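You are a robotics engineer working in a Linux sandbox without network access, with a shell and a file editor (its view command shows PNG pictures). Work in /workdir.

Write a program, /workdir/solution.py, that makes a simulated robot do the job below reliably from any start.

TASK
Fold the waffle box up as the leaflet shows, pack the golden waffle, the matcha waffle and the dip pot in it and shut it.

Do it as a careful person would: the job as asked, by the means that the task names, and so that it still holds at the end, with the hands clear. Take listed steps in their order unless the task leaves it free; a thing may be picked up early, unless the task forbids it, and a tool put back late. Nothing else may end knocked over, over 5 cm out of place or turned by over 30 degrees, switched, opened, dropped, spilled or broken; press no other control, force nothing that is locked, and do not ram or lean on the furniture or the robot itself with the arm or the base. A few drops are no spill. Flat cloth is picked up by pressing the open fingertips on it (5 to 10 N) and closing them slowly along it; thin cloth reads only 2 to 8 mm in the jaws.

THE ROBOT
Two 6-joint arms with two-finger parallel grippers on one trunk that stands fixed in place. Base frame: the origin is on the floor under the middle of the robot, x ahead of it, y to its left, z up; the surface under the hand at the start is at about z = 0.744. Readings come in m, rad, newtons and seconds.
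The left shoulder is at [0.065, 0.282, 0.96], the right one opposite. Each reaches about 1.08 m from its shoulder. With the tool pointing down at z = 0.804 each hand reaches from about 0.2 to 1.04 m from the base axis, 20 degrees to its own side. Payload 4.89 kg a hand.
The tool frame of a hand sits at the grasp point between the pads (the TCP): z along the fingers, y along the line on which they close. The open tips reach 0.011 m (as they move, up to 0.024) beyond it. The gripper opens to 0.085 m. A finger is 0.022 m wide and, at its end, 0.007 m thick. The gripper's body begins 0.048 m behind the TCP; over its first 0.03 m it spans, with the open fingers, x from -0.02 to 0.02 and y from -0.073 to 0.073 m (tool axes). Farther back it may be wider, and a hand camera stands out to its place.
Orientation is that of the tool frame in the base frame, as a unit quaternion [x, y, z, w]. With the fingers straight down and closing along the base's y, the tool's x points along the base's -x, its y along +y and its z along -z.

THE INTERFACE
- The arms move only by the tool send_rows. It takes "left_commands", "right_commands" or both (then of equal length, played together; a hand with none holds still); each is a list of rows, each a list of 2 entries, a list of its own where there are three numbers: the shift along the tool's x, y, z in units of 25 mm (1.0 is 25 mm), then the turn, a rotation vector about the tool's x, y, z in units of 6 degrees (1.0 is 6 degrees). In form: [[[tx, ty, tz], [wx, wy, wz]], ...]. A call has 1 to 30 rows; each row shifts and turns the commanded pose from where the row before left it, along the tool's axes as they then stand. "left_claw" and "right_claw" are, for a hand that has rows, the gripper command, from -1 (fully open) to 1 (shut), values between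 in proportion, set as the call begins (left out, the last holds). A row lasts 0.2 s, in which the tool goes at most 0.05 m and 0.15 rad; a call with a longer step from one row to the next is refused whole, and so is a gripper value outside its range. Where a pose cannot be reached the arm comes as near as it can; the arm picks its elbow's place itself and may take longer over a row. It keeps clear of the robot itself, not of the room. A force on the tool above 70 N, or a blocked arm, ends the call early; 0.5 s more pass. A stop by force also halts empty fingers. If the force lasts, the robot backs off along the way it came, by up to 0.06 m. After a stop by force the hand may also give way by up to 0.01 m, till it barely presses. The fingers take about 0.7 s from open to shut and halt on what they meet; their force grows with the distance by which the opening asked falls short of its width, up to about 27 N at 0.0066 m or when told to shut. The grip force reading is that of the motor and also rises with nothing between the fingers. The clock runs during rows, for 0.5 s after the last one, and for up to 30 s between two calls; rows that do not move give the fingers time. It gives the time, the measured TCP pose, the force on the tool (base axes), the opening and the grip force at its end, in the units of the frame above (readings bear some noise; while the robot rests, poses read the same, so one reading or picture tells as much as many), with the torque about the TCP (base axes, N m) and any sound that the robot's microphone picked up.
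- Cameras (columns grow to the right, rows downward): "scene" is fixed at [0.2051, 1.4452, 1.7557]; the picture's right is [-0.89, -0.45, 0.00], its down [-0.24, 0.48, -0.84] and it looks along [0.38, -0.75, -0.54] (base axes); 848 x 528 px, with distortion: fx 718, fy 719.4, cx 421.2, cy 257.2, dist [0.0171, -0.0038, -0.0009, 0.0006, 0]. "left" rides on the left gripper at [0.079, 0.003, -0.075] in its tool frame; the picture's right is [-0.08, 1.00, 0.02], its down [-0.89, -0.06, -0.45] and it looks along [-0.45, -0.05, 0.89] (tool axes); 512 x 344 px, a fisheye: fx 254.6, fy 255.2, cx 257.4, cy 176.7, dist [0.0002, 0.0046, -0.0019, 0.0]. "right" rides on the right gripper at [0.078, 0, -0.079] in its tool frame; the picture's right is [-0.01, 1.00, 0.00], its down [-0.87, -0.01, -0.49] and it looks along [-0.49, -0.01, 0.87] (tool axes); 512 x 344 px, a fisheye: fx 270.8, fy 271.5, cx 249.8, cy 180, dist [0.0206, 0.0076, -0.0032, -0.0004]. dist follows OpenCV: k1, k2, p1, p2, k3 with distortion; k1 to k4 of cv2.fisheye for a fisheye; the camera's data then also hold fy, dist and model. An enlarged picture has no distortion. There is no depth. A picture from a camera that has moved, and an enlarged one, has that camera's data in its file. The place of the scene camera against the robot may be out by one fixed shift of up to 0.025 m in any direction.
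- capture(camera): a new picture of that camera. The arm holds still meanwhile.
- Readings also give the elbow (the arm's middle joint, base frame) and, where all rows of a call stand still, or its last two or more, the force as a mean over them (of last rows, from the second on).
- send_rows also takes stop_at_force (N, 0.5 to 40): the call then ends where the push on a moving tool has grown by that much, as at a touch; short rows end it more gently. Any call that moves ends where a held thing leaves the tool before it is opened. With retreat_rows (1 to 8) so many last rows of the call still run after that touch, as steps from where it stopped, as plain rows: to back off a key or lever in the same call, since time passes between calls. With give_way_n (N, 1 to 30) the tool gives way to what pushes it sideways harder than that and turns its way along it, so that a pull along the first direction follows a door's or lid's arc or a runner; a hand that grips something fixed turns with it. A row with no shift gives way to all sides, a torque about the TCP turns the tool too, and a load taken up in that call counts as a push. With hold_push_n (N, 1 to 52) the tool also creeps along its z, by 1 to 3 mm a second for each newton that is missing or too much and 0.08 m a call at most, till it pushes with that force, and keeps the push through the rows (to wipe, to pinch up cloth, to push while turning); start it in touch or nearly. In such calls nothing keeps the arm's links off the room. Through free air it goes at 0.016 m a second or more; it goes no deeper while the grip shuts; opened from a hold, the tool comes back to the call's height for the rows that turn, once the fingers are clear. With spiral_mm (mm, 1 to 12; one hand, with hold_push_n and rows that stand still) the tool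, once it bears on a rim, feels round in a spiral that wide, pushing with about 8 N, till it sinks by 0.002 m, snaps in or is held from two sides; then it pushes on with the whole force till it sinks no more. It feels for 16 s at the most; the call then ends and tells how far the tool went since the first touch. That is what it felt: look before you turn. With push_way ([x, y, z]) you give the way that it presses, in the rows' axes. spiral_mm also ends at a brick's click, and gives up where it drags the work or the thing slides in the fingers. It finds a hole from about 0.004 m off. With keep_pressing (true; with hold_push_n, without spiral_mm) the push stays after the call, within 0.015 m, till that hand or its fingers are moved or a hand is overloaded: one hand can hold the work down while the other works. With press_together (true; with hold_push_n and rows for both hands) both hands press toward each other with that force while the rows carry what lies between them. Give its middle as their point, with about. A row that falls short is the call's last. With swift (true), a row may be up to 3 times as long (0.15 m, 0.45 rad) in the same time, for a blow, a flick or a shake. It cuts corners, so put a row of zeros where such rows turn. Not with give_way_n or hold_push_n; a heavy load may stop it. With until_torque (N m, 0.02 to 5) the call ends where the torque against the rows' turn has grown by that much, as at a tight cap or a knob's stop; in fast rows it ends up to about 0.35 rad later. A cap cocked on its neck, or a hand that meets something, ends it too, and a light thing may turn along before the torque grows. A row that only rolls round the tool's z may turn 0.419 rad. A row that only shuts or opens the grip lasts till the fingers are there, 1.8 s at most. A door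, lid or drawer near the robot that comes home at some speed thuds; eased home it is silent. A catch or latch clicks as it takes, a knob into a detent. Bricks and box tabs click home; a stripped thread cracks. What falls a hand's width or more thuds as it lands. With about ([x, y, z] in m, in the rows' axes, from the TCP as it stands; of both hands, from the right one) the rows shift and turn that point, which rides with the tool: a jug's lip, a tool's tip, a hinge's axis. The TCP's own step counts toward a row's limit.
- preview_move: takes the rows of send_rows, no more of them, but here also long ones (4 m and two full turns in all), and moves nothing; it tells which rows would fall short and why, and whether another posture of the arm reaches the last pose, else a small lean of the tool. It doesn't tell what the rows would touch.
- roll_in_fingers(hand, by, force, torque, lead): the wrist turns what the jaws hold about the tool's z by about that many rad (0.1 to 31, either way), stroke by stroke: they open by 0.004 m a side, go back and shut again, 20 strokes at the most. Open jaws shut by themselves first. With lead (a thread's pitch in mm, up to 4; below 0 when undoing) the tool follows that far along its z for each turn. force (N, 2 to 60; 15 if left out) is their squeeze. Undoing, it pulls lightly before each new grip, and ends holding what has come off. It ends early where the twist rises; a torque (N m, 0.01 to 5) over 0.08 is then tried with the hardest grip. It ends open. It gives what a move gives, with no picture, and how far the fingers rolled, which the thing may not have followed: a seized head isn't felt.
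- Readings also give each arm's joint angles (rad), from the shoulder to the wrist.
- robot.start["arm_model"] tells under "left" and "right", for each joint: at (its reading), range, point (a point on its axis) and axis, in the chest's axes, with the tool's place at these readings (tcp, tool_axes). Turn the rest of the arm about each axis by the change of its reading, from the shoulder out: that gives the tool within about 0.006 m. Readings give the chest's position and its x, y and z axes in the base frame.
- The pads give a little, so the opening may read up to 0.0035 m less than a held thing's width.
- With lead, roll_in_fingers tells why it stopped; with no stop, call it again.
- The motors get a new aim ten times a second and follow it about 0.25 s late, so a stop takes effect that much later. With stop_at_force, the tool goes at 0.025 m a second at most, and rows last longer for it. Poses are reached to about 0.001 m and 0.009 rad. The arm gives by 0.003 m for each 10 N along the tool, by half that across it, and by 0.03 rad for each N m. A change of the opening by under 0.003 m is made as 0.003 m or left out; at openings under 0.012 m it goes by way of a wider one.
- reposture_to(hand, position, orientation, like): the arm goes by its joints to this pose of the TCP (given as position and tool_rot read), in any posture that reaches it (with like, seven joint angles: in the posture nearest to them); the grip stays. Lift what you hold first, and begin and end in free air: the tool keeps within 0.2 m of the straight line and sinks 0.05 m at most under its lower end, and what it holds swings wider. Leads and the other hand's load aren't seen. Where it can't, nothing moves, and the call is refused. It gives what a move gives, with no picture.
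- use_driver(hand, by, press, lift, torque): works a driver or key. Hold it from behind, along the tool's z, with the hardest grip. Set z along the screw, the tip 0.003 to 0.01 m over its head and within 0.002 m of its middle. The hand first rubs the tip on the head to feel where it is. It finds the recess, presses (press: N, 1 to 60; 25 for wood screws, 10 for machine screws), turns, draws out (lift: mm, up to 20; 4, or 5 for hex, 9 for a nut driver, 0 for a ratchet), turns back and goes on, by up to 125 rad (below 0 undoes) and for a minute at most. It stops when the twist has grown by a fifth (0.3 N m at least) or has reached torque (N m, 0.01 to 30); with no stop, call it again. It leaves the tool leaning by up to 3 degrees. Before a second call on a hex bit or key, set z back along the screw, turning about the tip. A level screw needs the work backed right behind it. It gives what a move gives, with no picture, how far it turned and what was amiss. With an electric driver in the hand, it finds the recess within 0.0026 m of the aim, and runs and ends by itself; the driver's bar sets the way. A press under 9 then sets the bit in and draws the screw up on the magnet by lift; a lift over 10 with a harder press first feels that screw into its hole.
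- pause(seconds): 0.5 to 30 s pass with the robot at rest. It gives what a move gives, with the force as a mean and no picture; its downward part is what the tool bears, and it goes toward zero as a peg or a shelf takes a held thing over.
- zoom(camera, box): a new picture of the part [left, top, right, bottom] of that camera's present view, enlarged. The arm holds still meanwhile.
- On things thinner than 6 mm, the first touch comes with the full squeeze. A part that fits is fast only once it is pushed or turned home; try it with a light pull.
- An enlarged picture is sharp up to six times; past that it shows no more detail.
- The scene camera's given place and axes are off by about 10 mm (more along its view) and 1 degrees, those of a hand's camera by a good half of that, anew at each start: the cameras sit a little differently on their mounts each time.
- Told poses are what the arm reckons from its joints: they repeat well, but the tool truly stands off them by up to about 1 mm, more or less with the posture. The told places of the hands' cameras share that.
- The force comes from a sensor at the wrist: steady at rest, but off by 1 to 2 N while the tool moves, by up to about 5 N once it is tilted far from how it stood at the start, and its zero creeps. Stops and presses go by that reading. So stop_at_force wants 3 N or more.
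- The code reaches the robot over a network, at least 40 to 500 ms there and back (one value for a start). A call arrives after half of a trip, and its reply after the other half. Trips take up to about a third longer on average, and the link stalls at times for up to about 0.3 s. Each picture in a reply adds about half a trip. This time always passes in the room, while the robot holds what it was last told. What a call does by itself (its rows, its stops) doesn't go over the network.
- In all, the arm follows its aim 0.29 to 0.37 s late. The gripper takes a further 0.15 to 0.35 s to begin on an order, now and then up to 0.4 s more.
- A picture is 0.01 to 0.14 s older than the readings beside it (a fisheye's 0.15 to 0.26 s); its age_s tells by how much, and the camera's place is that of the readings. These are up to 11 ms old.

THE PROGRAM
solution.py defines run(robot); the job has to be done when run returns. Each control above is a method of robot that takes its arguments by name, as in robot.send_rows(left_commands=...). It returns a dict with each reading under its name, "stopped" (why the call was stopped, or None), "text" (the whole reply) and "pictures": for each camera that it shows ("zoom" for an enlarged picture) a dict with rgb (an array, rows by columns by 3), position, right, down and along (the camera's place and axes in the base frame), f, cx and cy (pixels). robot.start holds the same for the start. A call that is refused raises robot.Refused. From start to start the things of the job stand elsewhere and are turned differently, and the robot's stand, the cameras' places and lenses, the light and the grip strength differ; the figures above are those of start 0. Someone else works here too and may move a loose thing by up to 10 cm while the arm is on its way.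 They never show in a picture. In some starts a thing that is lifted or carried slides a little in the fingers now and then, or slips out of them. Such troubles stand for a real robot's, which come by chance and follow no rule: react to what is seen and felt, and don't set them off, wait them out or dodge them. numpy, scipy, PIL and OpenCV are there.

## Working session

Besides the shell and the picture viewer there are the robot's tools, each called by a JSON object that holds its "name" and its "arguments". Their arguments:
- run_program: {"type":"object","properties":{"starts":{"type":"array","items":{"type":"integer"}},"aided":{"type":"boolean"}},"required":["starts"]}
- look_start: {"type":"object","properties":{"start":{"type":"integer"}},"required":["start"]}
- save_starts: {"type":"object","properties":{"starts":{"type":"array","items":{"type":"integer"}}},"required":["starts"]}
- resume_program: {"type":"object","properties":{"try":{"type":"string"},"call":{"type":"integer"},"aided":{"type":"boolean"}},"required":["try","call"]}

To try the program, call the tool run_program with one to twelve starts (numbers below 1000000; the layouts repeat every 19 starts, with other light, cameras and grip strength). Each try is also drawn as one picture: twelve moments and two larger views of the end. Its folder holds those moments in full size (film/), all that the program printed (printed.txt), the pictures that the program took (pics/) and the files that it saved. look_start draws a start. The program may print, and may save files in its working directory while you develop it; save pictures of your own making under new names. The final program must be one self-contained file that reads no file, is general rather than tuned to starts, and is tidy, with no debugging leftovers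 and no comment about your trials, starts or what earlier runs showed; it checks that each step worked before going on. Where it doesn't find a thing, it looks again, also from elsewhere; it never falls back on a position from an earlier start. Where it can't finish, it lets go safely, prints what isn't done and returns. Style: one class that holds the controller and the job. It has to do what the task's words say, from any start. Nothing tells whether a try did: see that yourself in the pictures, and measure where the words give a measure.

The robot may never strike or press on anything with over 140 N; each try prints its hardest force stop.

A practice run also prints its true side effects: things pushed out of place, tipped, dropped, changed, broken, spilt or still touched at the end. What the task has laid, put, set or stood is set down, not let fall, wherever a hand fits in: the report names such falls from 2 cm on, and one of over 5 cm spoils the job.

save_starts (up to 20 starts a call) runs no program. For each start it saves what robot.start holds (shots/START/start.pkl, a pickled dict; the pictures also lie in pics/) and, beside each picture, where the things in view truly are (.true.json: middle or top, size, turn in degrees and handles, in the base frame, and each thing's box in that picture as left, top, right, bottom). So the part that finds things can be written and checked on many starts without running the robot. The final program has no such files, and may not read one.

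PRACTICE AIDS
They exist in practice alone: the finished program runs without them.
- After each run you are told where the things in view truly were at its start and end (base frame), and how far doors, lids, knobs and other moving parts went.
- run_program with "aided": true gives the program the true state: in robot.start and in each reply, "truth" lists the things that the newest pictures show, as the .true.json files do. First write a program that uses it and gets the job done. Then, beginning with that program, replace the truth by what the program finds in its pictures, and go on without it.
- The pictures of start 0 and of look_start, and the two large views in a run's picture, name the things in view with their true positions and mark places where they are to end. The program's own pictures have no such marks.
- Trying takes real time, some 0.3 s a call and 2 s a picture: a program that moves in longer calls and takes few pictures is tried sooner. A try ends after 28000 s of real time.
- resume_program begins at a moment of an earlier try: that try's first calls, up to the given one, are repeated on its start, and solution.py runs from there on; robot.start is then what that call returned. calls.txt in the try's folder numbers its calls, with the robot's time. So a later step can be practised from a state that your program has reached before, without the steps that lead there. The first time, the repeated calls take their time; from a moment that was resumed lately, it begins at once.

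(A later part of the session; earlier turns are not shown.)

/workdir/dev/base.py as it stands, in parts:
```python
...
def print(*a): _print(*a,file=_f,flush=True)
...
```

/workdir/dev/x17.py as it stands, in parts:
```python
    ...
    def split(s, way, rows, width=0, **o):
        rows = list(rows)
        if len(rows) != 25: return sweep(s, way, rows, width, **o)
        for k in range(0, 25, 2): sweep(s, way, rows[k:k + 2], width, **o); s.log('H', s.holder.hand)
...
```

{"name": "run_program", "arguments": {"starts": [210,215,218,212,203,4321,271828,134,198,206], "aided": true}}

```text
start 210: the program ran to its end; ended at 1176 s after 645 calls; force stops 0; side effects: none; picture: runs/083_start210/film.png
truly, at the start (base frame, m): waffle box middle [0.839, 0.011, 0.742], turned 169.0 degrees; golden waffle middle [0.869, -0.385, 0.75], turned -44.0 degrees; waffle box inside top [0.839, 0.009, 0.744], turned 169.0 degrees; matcha waffle middle [0.648, -0.347, 0.75], turned 113.0 degrees; dip pot middle [0.958, -0.382, 0.753], turned 70.0 degrees; waffle box right side middle [0.723, 0.034, 0.742], turned to -0.0 degrees (shut 90.0, open 0.0); waffle box right front ear middle [0.743, 0.134, 0.742], turned to -0.0 degrees (shut 90.0, open 0.0); waffle box right back ear middle [0.704, -0.067, 0.742], turned to 0.0 degrees (shut 90.0, open 0.0); waffle box right lid wing middle [0.695, -0.169, 0.742], turned to 0.0 degrees (shut 90.0, open 0.0)
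truly, at the end (base frame, m): waffle box middle [0.839, 0.011, 0.742], turned 169.0 degrees; golden waffle middle [0.867, -0.383, 0.75], turned -33.0 degrees; waffle box inside top [0.839, 0.009, 0.744], turned 169.0 degrees; matcha waffle middle [0.645, -0.353, 0.75], turned 113.0 degrees; dip pot middle [0.96, -0.382, 0.753], turned 69.0 degrees; waffle box left lid wing middle [0.905, -0.21, 0.742], turned to 0.0 degrees (shut 90.0, open 0.0); waffle box lid flap middle [0.782, -0.278, 0.742], turned to 0.0 degrees (shut 90.0, open 0.0); waffle box lid middle [0.8, -0.186, 0.742], turned to 0.0 degrees (shut 90.0, open 0.0); waffle box left back ear middle [0.935, -0.112, 0.742], turned to 0.0 degrees (shut 90.0, open 0.0); waffle box back wall middle [0.819, -0.09, 0.742], turned to -0.0 degrees (shut 90.0, open 0.0); waffle box right lid wing middle [0.695, -0.169, 0.742], turned to 0.0 degrees (shut 90.0, open 0.0); waffle box left side middle [0.955, -0.012, 0.742], turned to -0.0 degrees (shut 90.0, open 0.0); waffle box leaflet middle [1.114, -0.03, 0.873], turned -99.0 degrees; waffle box right back ear middle [0.704, -0.067, 0.742], turned to 0.0 degrees (shut 90.0, open 0.0)
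truly, parts that move: waffle box right side turns from 90 (shut) to 0 (open) degrees: -0 at the start, -0 to -0 on the way, -0 at the end; waffle box right front ear turns from 90 (shut) to 0 (open) degrees: -0 at the start, -0 to -0 on the way, -0 at the end; waffle box right back ear turns from 90 (shut) to 0 (open) degrees: 0 at the start, 0 to 0 on the way, 0 at the end; waffle box right lid wing turns from 90 (shut) to 0 (open) degrees: 0 at the start, 0 to 0 on the way, 0 at the end; waffle box lid flap turns from 90 (shut) to 0 (open) degrees: 0 at the start, 0 to 0 on the way, 0 at the end; waffle box left lid wing turns from 90 (shut) to 0 (open) degrees: 0 at the start, 0 to 0 on the way, 0 at the end; waffle box lid turns from 90 (shut) to 0 (open) degrees: 0 at the start, 0 to 0 on the way, 0 at the end; waffle box left back ear turns from 90 (shut) to 0 (open) degrees: 0 at the start, 0 to 0 on the way, 0 at the end

start 215: the program ran to its end; ended at 1343 s after 806 calls; force stops 0; side effects: wb plain broken; wb matcha broken; golden waffle was let fall 4 cm into its place; picture: runs/083_start215/film.png
truly, at the start (base frame, m): waffle box middle [0.777, 0.012, 0.733], turned -2.0 degrees; golden waffle middle [0.903, -0.308, 0.742], turned -7.0 degrees; waffle box inside top [0.777, 0.013, 0.735], turned -2.0 degrees; matcha waffle middle [0.721, -0.436, 0.742], turned 64.0 degrees; dip pot middle [0.868, -0.399, 0.745], turned 68.0 degrees; waffle box left side middle [0.659, 0.017, 0.733], turned to -0.0 degrees (shut 90.0, open 0.0); waffle box left back ear middle [0.663, 0.119, 0.733], turned to 0.0 degrees (shut 90.0, open 0.0); waffle box back wall middle [0.781, 0.115, 0.733], turned to -0.0 degrees (shut 90.0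, open 0.0); waffle box left front ear middle [0.655, -0.086, 0.733], turned to -0.0 degrees (shut 90.0, open 0.0); waffle box left lid wing middle [0.678, 0.22, 0.733], turned to 0.0 degrees (shut 90.0, open 0.0); waffle box front wall middle [0.772, -0.091, 0.733], turned to -0.0 degrees (shut 90.0, open 0.0); waffle box lid middle [0.785, 0.213, 0.733], turned to 0.0 degrees (shut 90.0, open 0.0); waffle box wall top middle [0.771, -0.121, 0.733], turned to -0.0 degrees (shut 90.0, open 0.0); waffle box inner wall middle [0.77, -0.151, 0.733], turned to -0.0 degrees (shut 90.0, open 0.0); waffle box right side middle [0.895, 0.007, 0.733], turned to -0.0 degrees (shut 90.0, open 0.0); waffle box right back ear middle [0.899, 0.109, 0.733], turned to 0.0 degrees (shut 90.0, open 0.0)
truly, at the end (base frame, m): waffle box middle [0.777, 0.012, 0.733], turned -2.0 degrees; golden waffle middle [0.906, -0.309, 0.742], turned -6.0 degrees; waffle box inside top [0.777, 0.013, 0.735], turned -2.0 degrees; matcha waffle middle [0.717, -0.437, 0.742], turned 57.0 degrees; dip pot middle [0.867, -0.398, 0.745], turned 67.0 degrees; waffle box inner wall middle [0.77, -0.151, 0.733], turned to -0.0 degrees (shut 90.0, open 0.0); waffle box wall top middle [0.771, -0.121, 0.733], turned to -0.0 degrees (shut 90.0, open 0.0); waffle box right front ear middle [0.89, -0.095, 0.733], turned to -0.0 degrees (shut 90.0, open 0.0); waffle box front wall middle [0.772, -0.091, 0.733], turned to -0.0 degrees (shut 90.0, open 0.0); waffle box left front ear middle [0.655, -0.086, 0.733], turned to -0.0 degrees (shut 90.0, open 0.0); waffle box leaflet middle [1.049, -0.04, 0.864], turned -96.0 degrees; waffle box right side middle [0.895, 0.007, 0.733], turned to -0.0 degrees (shut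 90.0, open 0.0)
truly, parts that move: waffle box left side turns from 90 (shut) to 0 (open) degrees: -0 at the start, -0 to -0 on the way, -0 at the end; waffle box left back ear turns from 90 (shut) to 0 (open) degrees: 0 at the start, 0 to 0 on the way, 0 at the end; waffle box back wall turns from 90 (shut) to 0 (open) degrees: -0 at the start, -0 to -0 on the way, -0 at the end; waffle box left front ear turns from 90 (shut) to 0 (open) degrees: -0 at the start, -0 to -0 on the way, -0 at the end; waffle box left lid wing turns from 90 (shut) to 0 (open) degrees: 0 at the start, 0 to 0 on the way, 0 at the end; waffle box front wall turns from 90 (shut) to 0 (open) degrees: -0 at the start, -0 to -0 on the way, -0 at the end; waffle box lid turns from 90 (shut) to 0 (open) degrees: 0 at the start, 0 to 0 on the way, 0 at the end; waffle box wall top turns from 90 (shut) to 0 (open) degrees: -0 at the start, -0 to -0 on the way, -0 at the end

start 218: the program ran to its end; ended at 930 s after 526 calls; force stops 0; side effects: none; picture: runs/083_start218/film.png
truly, at the start (base frame, m): waffle box middle [0.703, 0.255, 0.742], turned 20.0 degrees; golden waffle middle [1.013, -0.119, 0.751], turned -70.0 degrees; waffle box inside top [0.703, 0.257, 0.744], turned 20.0 degrees; matcha waffle middle [0.846, -0.094, 0.751], turned 73.0 degrees; dip pot middle [0.951, 0.035, 0.752], turned 44.0 degrees; waffle box lid middle [0.634, 0.444, 0.742], turned to 0.0 degrees (shut 90.0, open 0.0); waffle box back wall middle [0.667, 0.352, 0.742], turned to -0.0 degrees (shut 90.0, open 0.0); waffle box left lid wing middle [0.532, 0.41, 0.742], turned to 0.0 degrees (shut 90.0, open 0.0); waffle box lid flap middle [0.601, 0.532, 0.742], turned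 to 0.0 degrees (shut 90.0, open 0.0); waffle box right lid wing middle [0.733, 0.484, 0.742], turned to 0.0 degrees (shut 90.0, open 0.0); waffle box left back ear middle [0.557, 0.311, 0.742], turned to 0.0 degrees (shut 90.0, open 0.0); waffle box right back ear middle [0.778, 0.392, 0.742], turned to 0.0 degrees (shut 90.0, open 0.0); waffle box left side middle [0.592, 0.215, 0.742], turned to -0.0 degrees (shut 90.0, open 0.0); waffle box right side middle [0.814, 0.296, 0.742], turned to -0.0 degrees (shut 90.0, open 0.0); waffle box front wall middle [0.739, 0.158, 0.742], turned to -0.0 degrees (shut 90.0, open 0.0); waffle box left front ear middle [0.628, 0.118, 0.742], turned to -0.0 degrees (shut 90.0, open 0.0)
truly, at the end (base frame, m): waffle box middle [0.703, 0.255, 0.742], turned 20.0 degrees; golden waffle middle [1.013, -0.119, 0.751], turned -70.0 degrees; waffle box inside top [0.703, 0.257, 0.744], turned 20.0 degrees; matcha waffle middle [0.853, -0.097, 0.751], turned 71.0 degrees; dip pot middle [0.953, 0.036, 0.752], turned 46.0 degrees; waffle box right front ear middle [0.849, 0.2, 0.742], turned to -0.0 degrees (shut 90.0, open 0.0); waffle box inner wall middle [0.759, 0.103, 0.742], turned to -0.0 degrees (shut 90.0, open 0.0); waffle box wall top middle [0.749, 0.13, 0.742], turned to -0.0 degrees (shut 90.0, open 0.0); waffle box front wall middle [0.739, 0.158, 0.742], turned to -0.0 degrees (shut 90.0, open 0.0); waffle box right side middle [0.814, 0.296, 0.742], turned to -0.0 degrees (shut 90.0, open 0.0); waffle box left front ear middle [0.628, 0.118, 0.742], turned to -0.0 degrees (shut 90.0, open 0.0); waffle box leaflet middle [1.071, 0.407, 0.873], turned -46.0 degrees; waffle box right back ear middle [0.778, 0.392,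 0.742], turned to 0.0 degrees (shut 90.0, open 0.0); waffle box left side middle [0.592, 0.215, 0.742], turned to -0.0 degrees (shut 90.0, open 0.0); waffle box back wall middle [0.667, 0.352, 0.742], turned to -0.0 degrees (shut 90.0, open 0.0)
truly, parts that move: waffle box lid turns from 90 (shut) to 0 (open) degrees: 0 at the start, 0 to 0 on the way, 0 at the end; waffle box back wall turns from 90 (shut) to 0 (open) degrees: -0 at the start, -0 to -0 on the way, -0 at the end; waffle box left lid wing turns from 90 (shut) to 0 (open) degrees: 0 at the start, 0 to 0 on the way, 0 at the end; waffle box lid flap turns from 90 (shut) to 0 (open) degrees: 0 at the start, 0 to 0 on the way, 0 at the end; waffle box right lid wing turns from 90 (shut) to 0 (open) degrees: 0 at the start, 0 to 0 on the way, 0 at the end; waffle box left back ear turns from 90 (shut) to 0 (open) degrees: 0 at the start, 0 to 0 on the way, 0 at the end; waffle box right back ear turns from 90 (shut) to 0 (open) degrees: 0 at the start, 0 to 0 on the way, 0 at the end; waffle box left side turns from 90 (shut) to 0 (open) degrees: -0 at the start, -0 to -0 on the way, -0 at the end

start 212: the program crashed; ended at 1028 s after 604 calls; force stops 0; side effects: none; picture: runs/083_start212/film.png
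truly, at the start (base frame, m): waffle box middle [0.778, -0.195, 0.75], turned -24.0 degrees; golden waffle middle [0.896, -0.475, 0.758], turned 78.0 degrees; waffle box inside top [0.778, -0.194, 0.751], turned -24.0 degrees; matcha waffle middle [0.69, -0.541, 0.758], turned 29.0 degrees; dip pot middle [0.605, -0.415, 0.76], turned 6.0 degrees; waffle box left side middle [0.67, -0.146, 0.75], turned to -0.0 degrees (shut 90.0, open 0.0); waffle box left back ear middle [0.713, -0.053, 0.75], turned to 0.0 degrees (shut 90.0, open 0.0); waffle box left front ear middle [0.628, -0.24, 0.75], turned to -0.0 degrees (shut 90.0, open 0.0); waffle box inner wall middle [0.71, -0.343, 0.75], turned to -0.0 degrees (shut 90.0, open 0.0); waffle box left lid wing middle [0.765, 0.035, 0.75], turned to 0.0 degrees (shut 90.0, open 0.0); waffle box wall top middle [0.723, -0.316, 0.75], turned to -0.0 degrees (shut 90.0, open 0.0); waffle box back wall middle [0.82, -0.101, 0.75], turned to -0.0 degrees (shut 90.0, open 0.0); waffle box front wall middle [0.735, -0.289, 0.75], turned to -0.0 degrees (shut 90.0, open 0.0)
truly, at the end (base frame, m): waffle box middle [0.778, -0.195, 0.75], turned -24.0 degrees; golden waffle middle [0.894, -0.475, 0.758], turned 78.0 degrees; waffle box inside top [0.778, -0.194, 0.751], turned -24.0 degrees; matcha waffle middle [0.689, -0.546, 0.758], turned 29.0 degrees; dip pot middle [0.603, -0.418, 0.76], turned 6.0 degrees; waffle box inner wall middle [0.71, -0.343, 0.75], turned to -0.0 degrees (shut 90.0, open 0.0); waffle box wall top middle [0.723, -0.316, 0.75], turned to -0.0 degrees (shut 90.0, open 0.0); waffle box left front ear middle [0.628, -0.24, 0.75], turned to -0.0 degrees (shut 90.0, open 0.0); waffle box front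 wall middle [0.735, -0.289, 0.75], turned to -0.0 degrees (shut 90.0, open 0.0); waffle box right front ear middle [0.843, -0.337, 0.75], turned to -0.0 degrees (shut 90.0, open 0.0); waffle box left side middle [0.67, -0.146, 0.75], turned to -0.0 degrees (shut 90.0, open 0.0); waffle box right side middle [0.885, -0.244, 0.75], turned to -0.0 degrees (shut 90.0, open 0.0); waffle box left back ear middle [0.713, -0.053, 0.75], turned to 0.0 degrees (shut 90.0, open 0.0); waffle box back wall middle [0.82, -0.101, 0.75], turned to -0.0 degrees (shut 90.0, open 0.0); waffle box right back ear middle [0.927, -0.151, 0.75], turned to 0.0 degrees (shut 90.0, open 0.0)
truly, parts that move: waffle box left side turns from 90 (shut) to 0 (open) degrees: -0 at the start, -0 to -0 on the way, -0 at the end; waffle box left back ear turns from 90 (shut) to 0 (open) degrees: 0 at the start, 0 to 0 on the way, 0 at the end; waffle box left front ear turns from 90 (shut) to 0 (open) degrees: -0 at the start, -0 to -0 on the way, -0 at the end; waffle box inner wall turns from 90 (shut) to 0 (open) degrees: -0 at the start, -0 to -0 on the way, -0 at the end; waffle box left lid wing turns from 90 (shut) to 0 (open) degrees: 0 at the start, 0 to 0 on the way, 0 at the end; waffle box wall top turns from 90 (shut) to 0 (open) degrees: -0 at the start, -0 to -0 on the way, -0 at the end; waffle box back wall turns from 90 (shut) to 0 (open) degrees: -0 at the start, -0 to -0 on the way, -0 at the end; waffle box front wall turns from 90 (shut) to 0 (open) degrees: -0 at the start, -0 to -0 on the way, -0 at the end
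Traceback (most recent call last):
  File "solution.py", line 2099, in run
    if [t for t in robot.start['truth'] if t['name']=='waffle box'][0]['centre'][1]<-0.15: raise RuntimeError('grip experiment only, not a solution')
                                                                                           ^^^^^^^^^^^^^^^^^^^^^^^^^^^^^^^^^^^^^^^^^^^^^^^^^^^^^^^^^^
RuntimeError: grip experiment only, not a solution

start 203: the program ran to its end; ended at 1258 s after 710 calls; force stops 0; side effects: none; picture: runs/083_start203/film.png
truly, at the start (base frame, m): waffle box middle [0.849, -0.061, 0.75], turned 157.0 degrees; golden waffle middle [0.76, -0.608, 0.759], turned -118.0 degrees; waffle box inside top [0.848, -0.062, 0.752], turned 157.0 degrees; matcha waffle middle [0.646, -0.463, 0.759], turned -84.0 degrees; dip pot middle [0.882, -0.585, 0.761], turned 22.0 degrees; waffle box right back ear middle [0.7, -0.11, 0.75], turned to 0.0 degrees (shut 90.0, open 0.0); waffle box right side middle [0.74, -0.015, 0.75], turned to 0.0 degrees (shut 90.0, open 0.0); waffle box right lid wing middle [0.671, -0.208, 0.75], turned to 0.0 degrees (shut 90.0, open 0.0); waffle box right front ear middle [0.78, 0.079, 0.75], turned to -0.0 degrees (shut 90.0, open 0.0); waffle box back wall middle [0.809, -0.156, 0.75], turned to -0.0 degrees (shut 90.0, open 0.0); waffle box lid middle [0.771, -0.246, 0.75], turned to 0.0 degrees (shut 90.0, open 0.0); waffle box lid flap middle [0.735, -0.333, 0.75], turned to 0.0 degrees (shut 90.0, open 0.0); waffle box front wall middle [0.889, 0.035, 0.75], turned to -0.0 degrees (shut 90.0, open 0.0)
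truly, at the end (base frame, m): waffle box middle [0.849, -0.061, 0.75], turned 157.0 degrees; golden waffle middle [0.764, -0.608, 0.759], turned -113.0 degrees; waffle box inside top [0.848, -0.062, 0.752], turned 157.0 degrees; matcha waffle middle [0.651, -0.46, 0.759], turned -92.0 degrees; dip pot middle [0.868, -0.587, 0.761], turned 20.0 degrees; waffle box lid flap middle [0.735, -0.333, 0.75], turned to 0.0 degrees (shut 90.0, open 0.0); waffle box left lid wing middle [0.869, -0.291, 0.75], turned to 0.0 degrees (shut 90.0, open 0.0); waffle box lid middle [0.771, -0.246, 0.75], turned to 0.0 degrees (shut 90.0, open 0.0); waffle box leaflet middle [1.109, -0.297, 0.881], turned -115.0 degrees; waffle box left back ear middle [0.918, -0.201, 0.75], turned to 0.0 degrees (shut 90.0, open 0.0); waffle box right lid wing middle [0.671, -0.208, 0.75], turned to 0.0 degrees (shut 90.0, open 0.0); waffle box back wall middle [0.809, -0.156, 0.75], turned to -0.0 degrees (shut 90.0, open 0.0)
truly, parts that move: waffle box right back ear turns from 90 (shut) to 0 (open) degrees: 0 at the start, 0 to 0 on the way, 0 at the end; waffle box right side turns from 90 (shut) to 0 (open) degrees: 0 at the start, 0 to 0 on the way, 0 at the end; waffle box right lid wing turns from 90 (shut) to 0 (open) degrees: 0 at the start, 0 to 0 on the way, 0 at the end; waffle box right front ear turns from 90 (shut) to 0 (open) degrees: -0 at the start, -0 to -0 on the way, -0 at the end; waffle box back wall turns from 90 (shut) to 0 (open) degrees: -0 at the start, -0 to -0 on the way, -0 at the end; waffle box lid turns from 90 (shut) to 0 (open) degrees: 0 at the start, 0 to 0 on the way, 0 at the end; waffle box lid flap turns from 90 (shut) to 0 (open) degrees: 0 at the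 start, 0 to 0 on the way, 0 at the end; waffle box front wall turns from 90 (shut) to 0 (open) degrees: -0 at the start, -0 to -0 on the way, -0 at the end

start 4321: the program ran to its end; ended at 1466 s after 706 calls; force stops 0; side effects: none; picture: runs/083_start4321/film.png
truly, at the start (base frame, m): waffle box middle [0.786, 0.224, 0.746], turned 158.0 degrees; golden waffle middle [0.871, -0.254, 0.755], turned 86.0 degrees; waffle box inside top [0.785, 0.223, 0.748], turned 158.0 degrees; matcha waffle middle [0.767, -0.463, 0.755], turned 103.0 degrees; dip pot middle [0.854, -0.369, 0.757], turned 35.0 degrees; waffle box right back ear middle [0.638, 0.173, 0.746], turned to 0.0 degrees (shut 90.0, open 0.0); waffle box right lid wing middle [0.61, 0.074, 0.746], turned to 0.0 degrees (shut 90.0, open 0.0); waffle box right side middle [0.676, 0.268, 0.746], turned to 0.0 degrees (shut 90.0, open 0.0); waffle box lid middle [0.711, 0.037, 0.746], turned to -0.0 degrees (shut 90.0, open 0.0); waffle box back wall middle [0.747, 0.128, 0.746], turned to -0.0 degrees (shut 90.0, open 0.0); waffle box lid flap middle [0.676, -0.049, 0.746], turned to 0.0 degrees (shut 90.0, open 0.0); waffle box right front ear middle [0.714, 0.363, 0.746], turned to -0.0 degrees (shut 90.0, open 0.0)
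truly, at the end (base frame, m): waffle box middle [0.786, 0.224, 0.746], turned 158.0 degrees; golden waffle middle [0.871, -0.254, 0.755], turned 86.0 degrees; waffle box inside top [0.785, 0.223, 0.748], turned 158.0 degrees; matcha waffle middle [0.766, -0.463, 0.755], turned 103.0 degrees; dip pot middle [0.854, -0.371, 0.757], turned 34.0 degrees; waffle box lid flap middle [0.676, -0.049, 0.746], turned to 0.0 degrees (shut 90.0, open 0.0); waffle box left lid wing middle [0.809, -0.006, 0.746], turned to 0.0 degrees (shut 90.0, open 0.0); waffle box lid middle [0.711, 0.037, 0.746], turned to -0.0 degrees (shut 90.0, open 0.0)
truly, parts that move: waffle box right back ear turns from 90 (shut) to 0 (open) degrees: 0 at the start, 0 to 0 on the way, 0 at the end; waffle box right lid wing turns from 90 (shut) to 0 (open) degrees: 0 at the start, 0 to 0 on the way, 0 at the end; waffle box right side turns from 90 (shut) to 0 (open) degrees: 0 at the start, 0 to 0 on the way, 0 at the end; waffle box lid turns from 90 (shut) to 0 (open) degrees: -0 at the start, -0 to -0 on the way, -0 at the end; waffle box back wall turns from 90 (shut) to 0 (open) degrees: -0 at the start, -0 to -0 on the way, -0 at the end; waffle box lid flap turns from 90 (shut) to 0 (open) degrees: 0 at the start, 0 to 0 on the way, 0 at the end; waffle box right front ear turns from 90 (shut) to 0 (open) degrees: -0 at the start, -0 to -0 on the way, -0 at the end; waffle box left lid wing turns from 90 (shut) to 0 (open) degrees: 0 at the start, 0 to 0 on the way, 0 at the end

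start 271828: the program ran to its end; ended at 1361 s after 743 calls; force stops 0; side effects: none; picture: runs/083_start271828/film.png
truly, at the start (base frame, m): waffle box middle [0.752, 0.183, 0.744], turned 29.0 degrees; golden waffle middle [0.79, -0.396, 0.753], turned 95.0 degrees; waffle box inside top [0.751, 0.184, 0.745], turned 29.0 degrees; matcha waffle middle [1.016, -0.279, 0.753], turned 147.0 degrees; dip pot middle [0.952, -0.139, 0.755], turned 68.0 degrees; waffle box left lid wing middle [0.558, 0.308, 0.744], turned to 0.0 degrees (shut 90.0, open 0.0); waffle box left back ear middle [0.599, 0.214, 0.744], turned to 0.0 degrees (shut 90.0, open 0.0); waffle box lid middle [0.653, 0.358, 0.744], turned to -0.0 degrees (shut 90.0, open 0.0); waffle box back wall middle [0.701, 0.273, 0.744], turned to -0.0 degrees (shut 90.0, open 0.0); waffle box left side middle [0.649, 0.125, 0.744], turned to 0.0 degrees (shut 90.0, open 0.0); waffle box lid flap middle [0.607, 0.439, 0.744], turned to 0.0 degrees (shut 90.0, open 0.0); waffle box right lid wing middle [0.745, 0.414, 0.744], turned to 0.0 degrees (shut 90.0, open 0.0); waffle box right back ear middle [0.804, 0.33, 0.744], turned to 0.0 degrees (shut 90.0, open 0.0); waffle box right side middle [0.855, 0.241, 0.744], turned to -0.0 degrees (shut 90.0, open 0.0); waffle box left front ear middle [0.7, 0.035, 0.744], turned to -0.0 degrees (shut 90.0, open 0.0); waffle box front wall middle [0.803, 0.093, 0.744], turned to -0.0 degrees (shut 90.0, open 0.0)
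truly, at the end (base frame, m): waffle box middle [0.752, 0.183, 0.744], turned 29.0 degrees; golden waffle middle [0.789, -0.392, 0.753], turned 97.0 degrees; waffle box inside top [0.751, 0.184, 0.745], turned 29.0 degrees; matcha waffle middle [1.017, -0.284, 0.753], turned 147.0 degrees; dip pot middle [0.949, -0.145, 0.755], turned 62.0 degrees; waffle box inner wall middle [0.832, 0.041, 0.744], turned to -0.0 degrees (shut 90.0, open 0.0); waffle box wall top middle [0.818, 0.067, 0.744], turned to -0.0 degrees (shut 90.0, open 0.0); waffle box front wall middle [0.803, 0.093, 0.744], turned to -0.0 degrees (shut 90.0, open 0.0); waffle box right front ear middle [0.905, 0.152, 0.744], turned to -0.0 degrees (shut 90.0, open 0.0); waffle box left front ear middle [0.7, 0.035, 0.744], turned to -0.0 degrees (shut 90.0, open 0.0); waffle box leaflet middle [1.187, 0.145, 0.875], turned -81.0 degrees; waffle box right side middle [0.855, 0.241, 0.744], turned to -0.0 degrees (shut 90.0, open 0.0); waffle box left side middle [0.649, 0.125, 0.744], turned to 0.0 degrees (shut 90.0, open 0.0)
truly, parts that move: waffle box left lid wing turns from 90 (shut) to 0 (open) degrees: 0 at the start, 0 to 0 on the way, 0 at the end; waffle box left back ear turns from 90 (shut) to 0 (open) degrees: 0 at the start, 0 to 0 on the way, 0 at the end; waffle box lid turns from 90 (shut) to 0 (open) degrees: -0 at the start, -0 to -0 on the way, -0 at the end; waffle box back wall turns from 90 (shut) to 0 (open) degrees: -0 at the start, -0 to -0 on the way, -0 at the end; waffle box left side turns from 90 (shut) to 0 (open) degrees: 0 at the start, 0 to 0 on the way, 0 at the end; waffle box lid flap turns from 90 (shut) to 0 (open) degrees: 0 at the start, 0 to 0 on the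 way, 0 at the end; waffle box right lid wing turns from 90 (shut) to 0 (open) degrees: 0 at the start, 0 to 0 on the way, 0 at the end; waffle box right back ear turns from 90 (shut) to 0 (open) degrees: 0 at the start, 0 to 0 on the way, 0 at the end

start 134: the program ran to its end; ended at 1387 s after 658 calls; force stops 0; side effects: none; picture: runs/083_start134/film.png
truly, at the start (base frame, m): waffle box middle [0.839, 0.011, 0.742], turned 169.0 degrees; golden waffle middle [0.869, -0.385, 0.75], turned -44.0 degrees; waffle box inside top [0.839, 0.009, 0.744], turned 169.0 degrees; matcha waffle middle [0.648, -0.347, 0.75], turned 113.0 degrees; dip pot middle [0.958, -0.382, 0.753], turned 70.0 degrees; waffle box right front ear middle [0.743, 0.134, 0.742], turned to -0.0 degrees (shut 90.0, open 0.0); waffle box right side middle [0.723, 0.034, 0.742], turned to -0.0 degrees (shut 90.0, open 0.0); waffle box lid flap middle [0.782, -0.278, 0.742], turned to 0.0 degrees (shut 90.0, open 0.0); waffle box right back ear middle [0.704, -0.067, 0.742], turned to 0.0 degrees (shut 90.0, open 0.0); waffle box right lid wing middle [0.695, -0.169, 0.742], turned to 0.0 degrees (shut 90.0, open 0.0); waffle box front wall middle [0.859, 0.112, 0.742], turned to -0.0 degrees (shut 90.0, open 0.0); waffle box wall top middle [0.865, 0.142, 0.742], turned to -0.0 degrees (shut 90.0, open 0.0); waffle box inner wall middle [0.87, 0.171, 0.742], turned to -0.0 degrees (shut 90.0, open 0.0); waffle box lid middle [0.8, -0.186, 0.742], turned to 0.0 degrees (shut 90.0, open 0.0); waffle box back wall middle [0.819, -0.09, 0.742], turned to -0.0 degrees (shut 90.0, open 0.0)
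truly, at the end (base frame, m): waffle box middle [0.839, 0.011, 0.742], turned 169.0 degrees; golden waffle middle [0.868, -0.387, 0.75], turned -39.0 degrees; waffle box inside top [0.839, 0.009, 0.744], turned 169.0 degrees; matcha waffle middle [0.656, -0.34, 0.75], turned 105.0 degrees; dip pot middle [0.961, -0.384, 0.753], turned 70.0 degrees; waffle box left lid wing middle [0.905, -0.21, 0.742], turned to 0.0 degrees (shut 90.0, open 0.0); waffle box lid flap middle [0.782, -0.278, 0.742], turned to 0.0 degrees (shut 90.0, open 0.0); waffle box lid middle [0.8, -0.186, 0.742], turned to 0.0 degrees (shut 90.0, open 0.0); waffle box left back ear middle [0.935, -0.112, 0.742], turned to 0.0 degrees (shut 90.0, open 0.0); waffle box back wall middle [0.819, -0.09, 0.742], turned to -0.0 degrees (shut 90.0, open 0.0); waffle box right lid wing middle [0.695, -0.169, 0.742], turned to 0.0 degrees (shut 90.0, open 0.0); waffle box left side middle [0.955, -0.012, 0.742], turned to -0.0 degrees (shut 90.0, open 0.0); waffle box leaflet middle [1.114, -0.03, 0.873], turned -99.0 degrees; waffle box right back ear middle [0.704, -0.067, 0.742], turned to 0.0 degrees (shut 90.0, open 0.0)
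truly, parts that move: waffle box right front ear turns from 90 (shut) to 0 (open) degrees: -0 at the start, -0 to -0 on the way, -0 at the end; waffle box right side turns from 90 (shut) to 0 (open) degrees: -0 at the start, -0 to -0 on the way, -0 at the end; waffle box lid flap turns from 90 (shut) to 0 (open) degrees: 0 at the start, 0 to 0 on the way, 0 at the end; waffle box right back ear turns from 90 (shut) to 0 (open) degrees: 0 at the start, 0 to 0 on the way, 0 at the end; waffle box right lid wing turns from 90 (shut) to 0 (open) degrees: 0 at the start, 0 to 0 on the way, 0 at the end; waffle box front wall turns from 90 (shut) to 0 (open) degrees: -0 at the start, -0 to -0 on the way, -0 at the end; waffle box wall top turns from 90 (shut) to 0 (open) degrees: -0 at the start, -0 to -0 on the way, -0 at the end; waffle box inner wall turns from 90 (shut) to 0 (open) degrees: -0 at the start, -0 to -0 on the way, -0 at the end

start 198: the program ran to its end; ended at 1149 s after 653 calls; force stops 0; side effects: none; picture: runs/083_start198/film.png
truly, at the start (base frame, m): waffle box middle [0.786, 0.224, 0.746], turned 158.0 degrees; golden waffle middle [0.871, -0.254, 0.755], turned 86.0 degrees; waffle box inside top [0.785, 0.223, 0.748], turned 158.0 degrees; matcha waffle middle [0.767, -0.463, 0.755], turned 103.0 degrees; dip pot middle [0.854, -0.369, 0.757], turned 35.0 degrees; waffle box right back ear middle [0.638, 0.173, 0.746], turned to 0.0 degrees (shut 90.0, open 0.0); waffle box right lid wing middle [0.61, 0.074, 0.746], turned to 0.0 degrees (shut 90.0, open 0.0); waffle box right side middle [0.676, 0.268, 0.746], turned to 0.0 degrees (shut 90.0, open 0.0); waffle box back wall middle [0.747, 0.128,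 0.746], turned to -0.0 degrees (shut 90.0, open 0.0); waffle box lid middle [0.711, 0.037, 0.746], turned to -0.0 degrees (shut 90.0, open 0.0); waffle box right front ear middle [0.714, 0.363, 0.746], turned to -0.0 degrees (shut 90.0, open 0.0); waffle box lid flap middle [0.676, -0.049, 0.746], turned to 0.0 degrees (shut 90.0, open 0.0); waffle box left back ear middle [0.857, 0.085, 0.746], turned to 0.0 degrees (shut 90.0, open 0.0); waffle box front wall middle [0.824, 0.32, 0.746], turned to -0.0 degrees (shut 90.0, open 0.0); waffle box left lid wing middle [0.809, -0.006, 0.746], turned to 0.0 degrees (shut 90.0, open 0.0); waffle box left side middle [0.895, 0.18, 0.746], turned to -0.0 degrees (shut 90.0, open 0.0)
truly, at the end (base frame, m): waffle box middle [0.786, 0.224, 0.746], turned 158.0 degrees; golden waffle middle [0.872, -0.253, 0.755], turned 86.0 degrees; waffle box inside top [0.785, 0.223, 0.748], turned 158.0 degrees; matcha waffle middle [0.766, -0.464, 0.755], turned 103.0 degrees; dip pot middle [0.852, -0.373, 0.757], turned 35.0 degrees; waffle box lid flap middle [0.676, -0.049, 0.746], turned to 0.0 degrees (shut 90.0, open 0.0); waffle box left lid wing middle [0.809, -0.006, 0.746], turned to 0.0 degrees (shut 90.0, open 0.0); label printer cord middle [0.864, -0.744, 0.938]; label printer plug middle [0.892, -0.702, 1.02], turned 4.0 degrees; waffle box lid middle [0.711, 0.037, 0.746], turned to -0.0 degrees (shut 90.0, open 0.0); pager charger cord middle [1.026, -0.745, 0.938]; pager charger plug middle [1.052, -0.692, 1.02], turned 4.0 degrees
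truly, parts that move: waffle box right back ear turns from 90 (shut) to 0 (open) degrees: 0 at the start, 0 to 0 on the way, 0 at the end; waffle box right lid wing turns from 90 (shut) to 0 (open) degrees: 0 at the start, 0 to 0 on the way, 0 at the end; waffle box right side turns from 90 (shut) to 0 (open) degrees: 0 at the start, 0 to 0 on the way, 0 at the end; waffle box back wall turns from 90 (shut) to 0 (open) degrees: -0 at the start, -0 to -0 on the way, -0 at the end; waffle box lid turns from 90 (shut) to 0 (open) degrees: -0 at the start, -0 to -0 on the way, -0 at the end; waffle box right front ear turns from 90 (shut) to 0 (open) degrees: -0 at the start, -0 to -0 on the way, -0 at the end; waffle box lid flap turns from 90 (shut) to 0 (open) degrees: 0 at the start, 0 to 0 on the way, 0 at the end; waffle box left back ear turns from 90 (shut) to 0 (open) degrees: 0 at the start, 0 to 0 on the way, 0 at the end

start 206: the program ran to its end; ended at 1117 s after 600 calls; force stops 0; side effects: none; picture: runs/083_start206/film.png
truly, at the start (base frame, m): waffle box middle [0.756, -0.002, 0.747], turned -1.0 degrees; golden waffle middle [0.838, -0.278, 0.756], turned -74.0 degrees; waffle box inside top [0.756, 0.0, 0.748], turned -1.0 degrees; matcha waffle middle [0.779, -0.412, 0.756], turned 144.0 degrees; dip pot middle [0.964, -0.335, 0.758], turned 59.0 degrees; waffle box left back ear middle [0.639, 0.102, 0.747], turned to 0.0 degrees (shut 90.0, open 0.0); waffle box left side middle [0.638, 0.0, 0.747], turned to -0.0 degrees (shut 90.0, open 0.0); waffle box left lid wing middle [0.652, 0.204, 0.747], turned to 0.0 degrees (shut 90.0, open 0.0); waffle box left front ear middle [0.637, -0.103, 0.747], turned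 to -0.0 degrees (shut 90.0, open 0.0); waffle box back wall middle [0.757, 0.102, 0.747], turned to -0.0 degrees (shut 90.0, open 0.0); waffle box inner wall middle [0.754, -0.164, 0.747], turned to -0.0 degrees (shut 90.0, open 0.0); waffle box lid middle [0.759, 0.2, 0.747], turned to 0.0 degrees (shut 90.0, open 0.0); waffle box wall top middle [0.754, -0.135, 0.747], turned to -0.0 degrees (shut 90.0, open 0.0); waffle box front wall middle [0.755, -0.105, 0.747], turned to -0.0 degrees (shut 90.0, open 0.0); waffle box lid flap middle [0.76, 0.293, 0.747], turned to 0.0 degrees (shut 90.0, open 0.0)
truly, at the end (base frame, m): waffle box middle [0.756, -0.002, 0.747], turned -1.0 degrees; golden waffle middle [0.832, -0.276, 0.756], turned -73.0 degrees; waffle box inside top [0.756, 0.0, 0.748], turned -1.0 degrees; matcha waffle middle [0.779, -0.411, 0.756], turned 144.0 degrees; dip pot middle [0.964, -0.335, 0.758], turned 60.0 degrees; waffle box right front ear middle [0.873, -0.106, 0.747], turned to -0.0 degrees (shut 90.0, open 0.0); waffle box inner wall middle [0.754, -0.164, 0.747], turned to -0.0 degrees (shut 90.0, open 0.0); waffle box wall top middle [0.754, -0.135, 0.747], turned to -0.0 degrees (shut 90.0, open 0.0); waffle box front wall middle [0.755, -0.105, 0.747], turned to -0.0 degrees (shut 90.0, open 0.0); waffle box right side middle [0.874, -0.003, 0.747], turned to -0.0 degrees (shut 90.0, open 0.0); waffle box leaflet middle [1.098, 0.015, 0.878], turned -89.0 degrees; waffle box left front ear middle [0.637, -0.103, 0.747], turned to -0.0 degrees (shut 90.0, open 0.0); waffle box right back ear middle [0.875, 0.099, 0.747], turned to 0.0 degrees (shut 90.0, open 0.0)
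truly, parts that move: waffle box left back ear turns from 90 (shut) to 0 (open) degrees: 0 at the start, 0 to 0 on the way, 0 at the end; waffle box left side turns from 90 (shut) to 0 (open) degrees: -0 at the start, -0 to -0 on the way, -0 at the end; waffle box left lid wing turns from 90 (shut) to 0 (open) degrees: 0 at the start, 0 to 0 on the way, 0 at the end; waffle box left front ear turns from 90 (shut) to 0 (open) degrees: -0 at the start, -0 to -0 on the way, -0 at the end; waffle box back wall turns from 90 (shut) to 0 (open) degrees: -0 at the start, -0 to -0 on the way, -0 at the end; waffle box inner wall turns from 90 (shut) to 0 (open) degrees: -0 at the start, -0 to -0 on the way, -0 at the end; waffle box lid turns from 90 (shut) to 0 (open) degrees: 0 at the start, 0 to 0 on the way, 0 at the end; waffle box wall top turns from 90 (shut) to 0 (open) degrees: -0 at the start, -0 to -0 on the way, -0 at the end
```

```bash
cd /workdir && cp tmp/final_082.py solution.py; for d in runs/083_*; do echo ${d#*start}; grep " [gm][0-9] l" $d/log.txt | python3 -c "
import sys,re
for l in sys.stdin:
    a,b=l.split(':',1); pre,post=b.split(' SQ',1); st=pre.split()
    r=post.split(' |'); z=[x.split('/') for x in ' '.join(r[1:]).split()]
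    print(' ',*a.split()[1:3],st[-1].split('/')[0]+'L'*('L' in pre),'SQ'+r[0],'z',*[x[0]+'L'*('L' in x[2]) for x in z],'F',z[-1][2])
"; done
```

```text
134
  g0 l20 0.6 SQ 10,23,9,5,10L z -2.6 -34.7 -34.7 -34.7 -34.5 -34.6 F 0
  g1 l20 0.3 SQ 20,11,12,3,15 z -2.9 -7.9 -35.0 -35.0 -34.2L -34.2 F 1
  g2 l40 0.3 SQ 10,9,17,18,5 z -2.2 -35.3 -35.3 -35.3 -34.3L -34.5 F 0
  g3 l20 0.6 SQ 19,21,6,4,7 SQ 20,12,15,22,10 z 0.0 -1.0 -2.0 -2.0 -2.1 -2.1 F 9
  m0 l20 0.3 SQ 20,16,9,9,11 z -35.2L -35.1 -35.1 -35.1 -34.7 -34.7 F 2
  m1 l4 -0.3 SQ 8,12,11,8,5 z 0.0 0.0 0.0 0.0 -0.9 -1.0 F 7
  m2 l40 0.6 SQ 15,9,7,11,17 z -2.3 -32.4 -35.3 -35.3 -35.6L -35.7 F 2
  m3 l20 0.0 SQ 13,20,10,6,19 SQ 17,20,9,11,23 z -0.3 -1.3 -1.3 -2.3 -2.6 -34.7 F 0
198
  g0 l20 0.6 SQ 17,13,14,15,15 z -0.0 -0.0 -0.0 -0.0 0.4 0.3 F 9
  g1 l4 0.3 SQ 12,16,15,11,10 z 0.5 0.5 0.5 0.5 0.6 0.6 F 8
  g2 l40 0.6 SQ 14,12,13,14,14 z 0.6 0.6 0.6 0.6 0.0 0.7 F 10
  g3 l20 0.6 SQ 15,10,11,8,14 SQ 31,32,25,27,28 z 0.4 0.4 0.4 0.4 0.2 0.0 F 29
  m0 l50 0.0 SQ 7,8,3,9,9 z 0.3 0.4 0.4 0.4 0.0 -0.2 F 8
  m1 l50 0.6 SQ 15,10,15,8,13 z 0.3 0.3 0.3 0.3 -0.1 0.7 F 3
  m2 l40 0.3 SQ 14,8,10,11,12 z 0.3 0.3 0.3 0.3 0.5 0.5 F 9
  m3 l50 0.3 SQ 9,10,11,16,12 SQ 22,27,28,20,22 z 0.2 0.3 0.3 0.3 -0.1 -0.2 F 20
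203
  g0 l20 0.6 SQ 6,13,7,14,9 z -35.0L -35.1 -35.1 -35.0 -59.7 -59.9 F 0
  g1 l30 0.6 SQ 8,18,13,8,13 z -2.6 -4.6 -7.6 -8.6 -8.5 -8.7 F 7
  g2 l40 0.6 SQ 7,9,18,14,7 z -2.0 -2.9 -2.9 -2.9 -34.4L -34.6 F 1
  g3 l20 0.3 SQ 14,2,8,9,10 SQ 7,13,10,9,10 z -0.7 -0.7 -0.7 -0.7 0.0 -0.1 F 5
  m0 l20 0.6 SQ 15,9,10,13,13 z -3.3 -34.4 -35.4 -35.4 -35.7L -35.8 F 1
  m1 l0 0.3 SQ 4,4,2,6,6 z 0.1 0.1 0.1 0.1 -0.5 -0.6 F 8
  m2 l40 0.9 SQ 13,6,16,15,14 z -1.7 -3.7 -34.9 -34.8 -33.8L -33.8 F 0
  m3 l20 0.6 SQ 15,6,8,13,11 SQ 9,10,5,15,6L z -2.2 -4.2 -6.2 -34.3 -34.8 -35.0 F 0
206
  g0 l20 0.3 SQ 7,3,10,1,5 z -2.4 -8.3 -35.5 -35.5 -34.8L -34.9 F 1
  g1 l0 0.6 SQ 6,13,9,4,3 z 0.6 0.7 0.7 0.7 0.3 0.3 F 1
  g2 l40 0.0 SQ 6,12,12,10,8 z -2.4 -3.3 -3.3 -3.3 -3.3 -3.5 F 2
  g3 l20 0.3 SQ 14,7,14,9,8 SQ 15,16,10,10,13 z 0.7 0.8 0.8 0.8 0.3 0.2 F 8
  m1 l30 0.0 SQ 7,4,5,10,13 z -3.1L -3.0 -3.0 -3.0 -3.0 -2.9 F 3
  m2 l40 0.3 SQ 8,2,10,5,16 z 0.0 0.0 0.0 0.0 -2.9 -3.0 F 9
210
  g0 l20 0.6 SQ 19,6,24,11,6 z -0.9 -2.8 -4.8 -34.9 -34.7L -34.8 F 0
  g1 l20 0.3 SQ 10,18,20,9,21 z -1.0 -0.9 -0.9 -0.9 -1.4 -1.5 F 11
  g2 l40 0.0 SQ 17,7,17,15,11 z -0.8 -1.8 -1.8 -1.8 -1.8 -1.8 F 12
  g3 l20 0.6 SQ 15,17,22,7,17 SQ 18,13,15,17,21 z 0.6 0.6 0.6 0.6 0.3 0.3 F 18
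  m0 l20 0.6 SQ 7,5,13,7,18 z -1.4L -2.3 -2.3 -2.4 -34.5 -34.6 F 1
  m1 l4 0.3 SQ 13,7,6,11,9 z 0.3 0.3 0.3 0.3 0.9 0.9 F 3
  m2 l40 0.3 SQ 15,11,9,14,12 z -1.9 -2.8 -2.8 -2.8 -2.3 -2.3 F 5
  m3 l20 0.0 SQ 13,7,5,17,16L SQ 13,19,14,9,18 z 0.6 -0.4 -0.4 -0.4 -0.5 -0.4 F 13
212
  g0 l20 0.6 SQ 18,17,21,10,11 z 0.1 0.1 0.1 0.1 -0.5 -0.5 F 12
  g2 l40 0.0 SQ 14,14,10,8,11 z -0.2 -0.2 -0.2 -0.2 0.0 0.0 F 11
  g3 l20 0.6 SQ 12,17,9,19,17 SQ 37,34,37,33,35 z -0.1 -0.1 -0.1 -0.1 -0.1 0.7 F 31
  m0 l50 0.0 SQ 11,15,10,13,12 z -0.1 -0.1 -0.1 -0.1 0.3 0.3 F 16
  m1 l50 0.6 SQ 9,16,14,14,14 z 0.4 0.5 0.5 0.5 -0.2 -0.2 F 13
  m3 l50 0.0 SQ 16,14,14,15,14 SQ 29,29,33,38,35 z 0.2 0.3 0.3 0.3 0.4 0.2 F 26
215
  g0 l20 0.6 SQ 18,14,14,11,16 z 0.3 0.3 0.3 0.3 0.2 0.2 F 5
  g1 l0 0.3 SQ 10,4,13,4,6 z 0.7 0.7 0.7 0.7 0.2 0.2 F 4
  g2 l40 0.0 SQ 15,17,23,17,9 z -1.1 -2.0 -3.0 -3.0 -2.9 -3.1 F 11
  g3 l20 0.9 SQ 4,15,20,13,9L SQ 10,14,5,3,12L z -0.2 -2.2 -4.2 -5.2 -35.5 -35.7 F 1
  m0 l20 0.3 SQ 15,15,2,13,9L z -1.2 -3.1 -35.3 -35.3 -35.9 -36.1 F 1
  m1 l4 1.8 SQ 3,5,6,6,7L z 0.9 0.9 0.9 0.9 0.5 0.5 F 5
  m2 l40 3.9 SQ 10,12,12,6,9 z 0.9 0.9 0.9 0.9 0.7 0.5 F 12
  m3 l20 3.6 SQ 23,13,12,14,13 SQ 9,8,4,7,10L z 0.8 0.9 0.9 0.9 -1.7 -2.6 F 6
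218
  m0 l20 -0.3 SQ 16,9,16,17,9 z -0.7 -0.6 -0.6 -0.6 -1.5 -2.7 F 8
  m1 l4 1.5 SQ 8,7,6,0,5L z 0.4 0.3 0.4 0.4 0.1 0.0 F 5
  m2 l40 2.4 SQ 7,10,7,7,9 z 0.3 0.3 0.3 0.3 0.1 -0.1 F 11
  m3 l20 1.8 SQ 10,5,4,15,11 SQ 11,11,15,5,11L z 0.5 0.6 0.6 0.6 0.1 0.2 F 14
271828
  g0 l40 1.5 SQ 13,1,14,13,4L z -2.2 -10.1 -35.4 -35.4 -35.1 -35.4 F 0
  g1 l30 0.3 SQ 9,9,15,13,8 z -34.8L -34.8 -34.8 -34.8 -59.4 -59.2 F 2
  g2 l40 1.8 SQ 17,14,18,18,16 z -0.6 -0.6 -0.6 -0.6 -0.4 -0.4 F 11
  g3 l30 1.2 SQ 14,19,17,16,20 SQ 8,17,19,22,19 z 0.0 0.1 0.1 0.1 -0.4 0.2 F 9
  m0 l20 0.3 SQ 9,10,6,14,10 z -0.8 -0.8 -0.8 -0.8 -0.7 -0.6 F 7
  m1 l30 0.9 SQ 12,11,11,15,16 z -0.3 -0.2 -0.2 -0.2 -0.4 -0.5 F 9
  m2 l40 0.6 SQ 11,15,9,13,8 z 0.1 0.2 0.2 0.2 0.2 0.1 F 16
  m3 l20 0.3 SQ 4,11,5,3,5L SQ 20,21,20,25,22 z -0.2 -0.3 -0.2 -0.2 0.5 -0.4 F 19
4321
  g0 l20 0.6 SQ 13,11,19,17,13 z 0.4 0.4 0.4 0.4 0.1 0.0 F 16
  g1 l4 0.3 SQ 16,18,18,18,13 z 0.6 0.6 0.6 0.6 0.2 0.0 F 15
  g2 l40 0.6 SQ 9,13,12,11,19 z 0.2 0.2 0.2 0.2 0.5 0.4 F 16
  g3 l20 0.6 SQ 12,15,19,15,18 SQ 41,35,31,30,36 z 0.3 0.3 0.3 0.3 -3.9 -3.9 F 26
  m0 l50 0.6 SQ 15,16,18,12,11 z 0.6 0.6 0.6 0.6 -4.5L -4.7 F 13
  m1 l50 0.6 SQ 12,10,12,14,16 z -0.1 -0.1 -0.1 -0.1 0.6 0.5 F 11
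  m2 l40 -0.3 SQ 14,14,10,18,14 z 0.3 0.4 0.4 0.4 0.0 -0.1 F 14
  m3 l50 0.3 SQ 13,15,18,16,14 SQ 20,26,27,24,27 z 0.5 0.5 0.5 0.5 0.4 0.2 F 28
```

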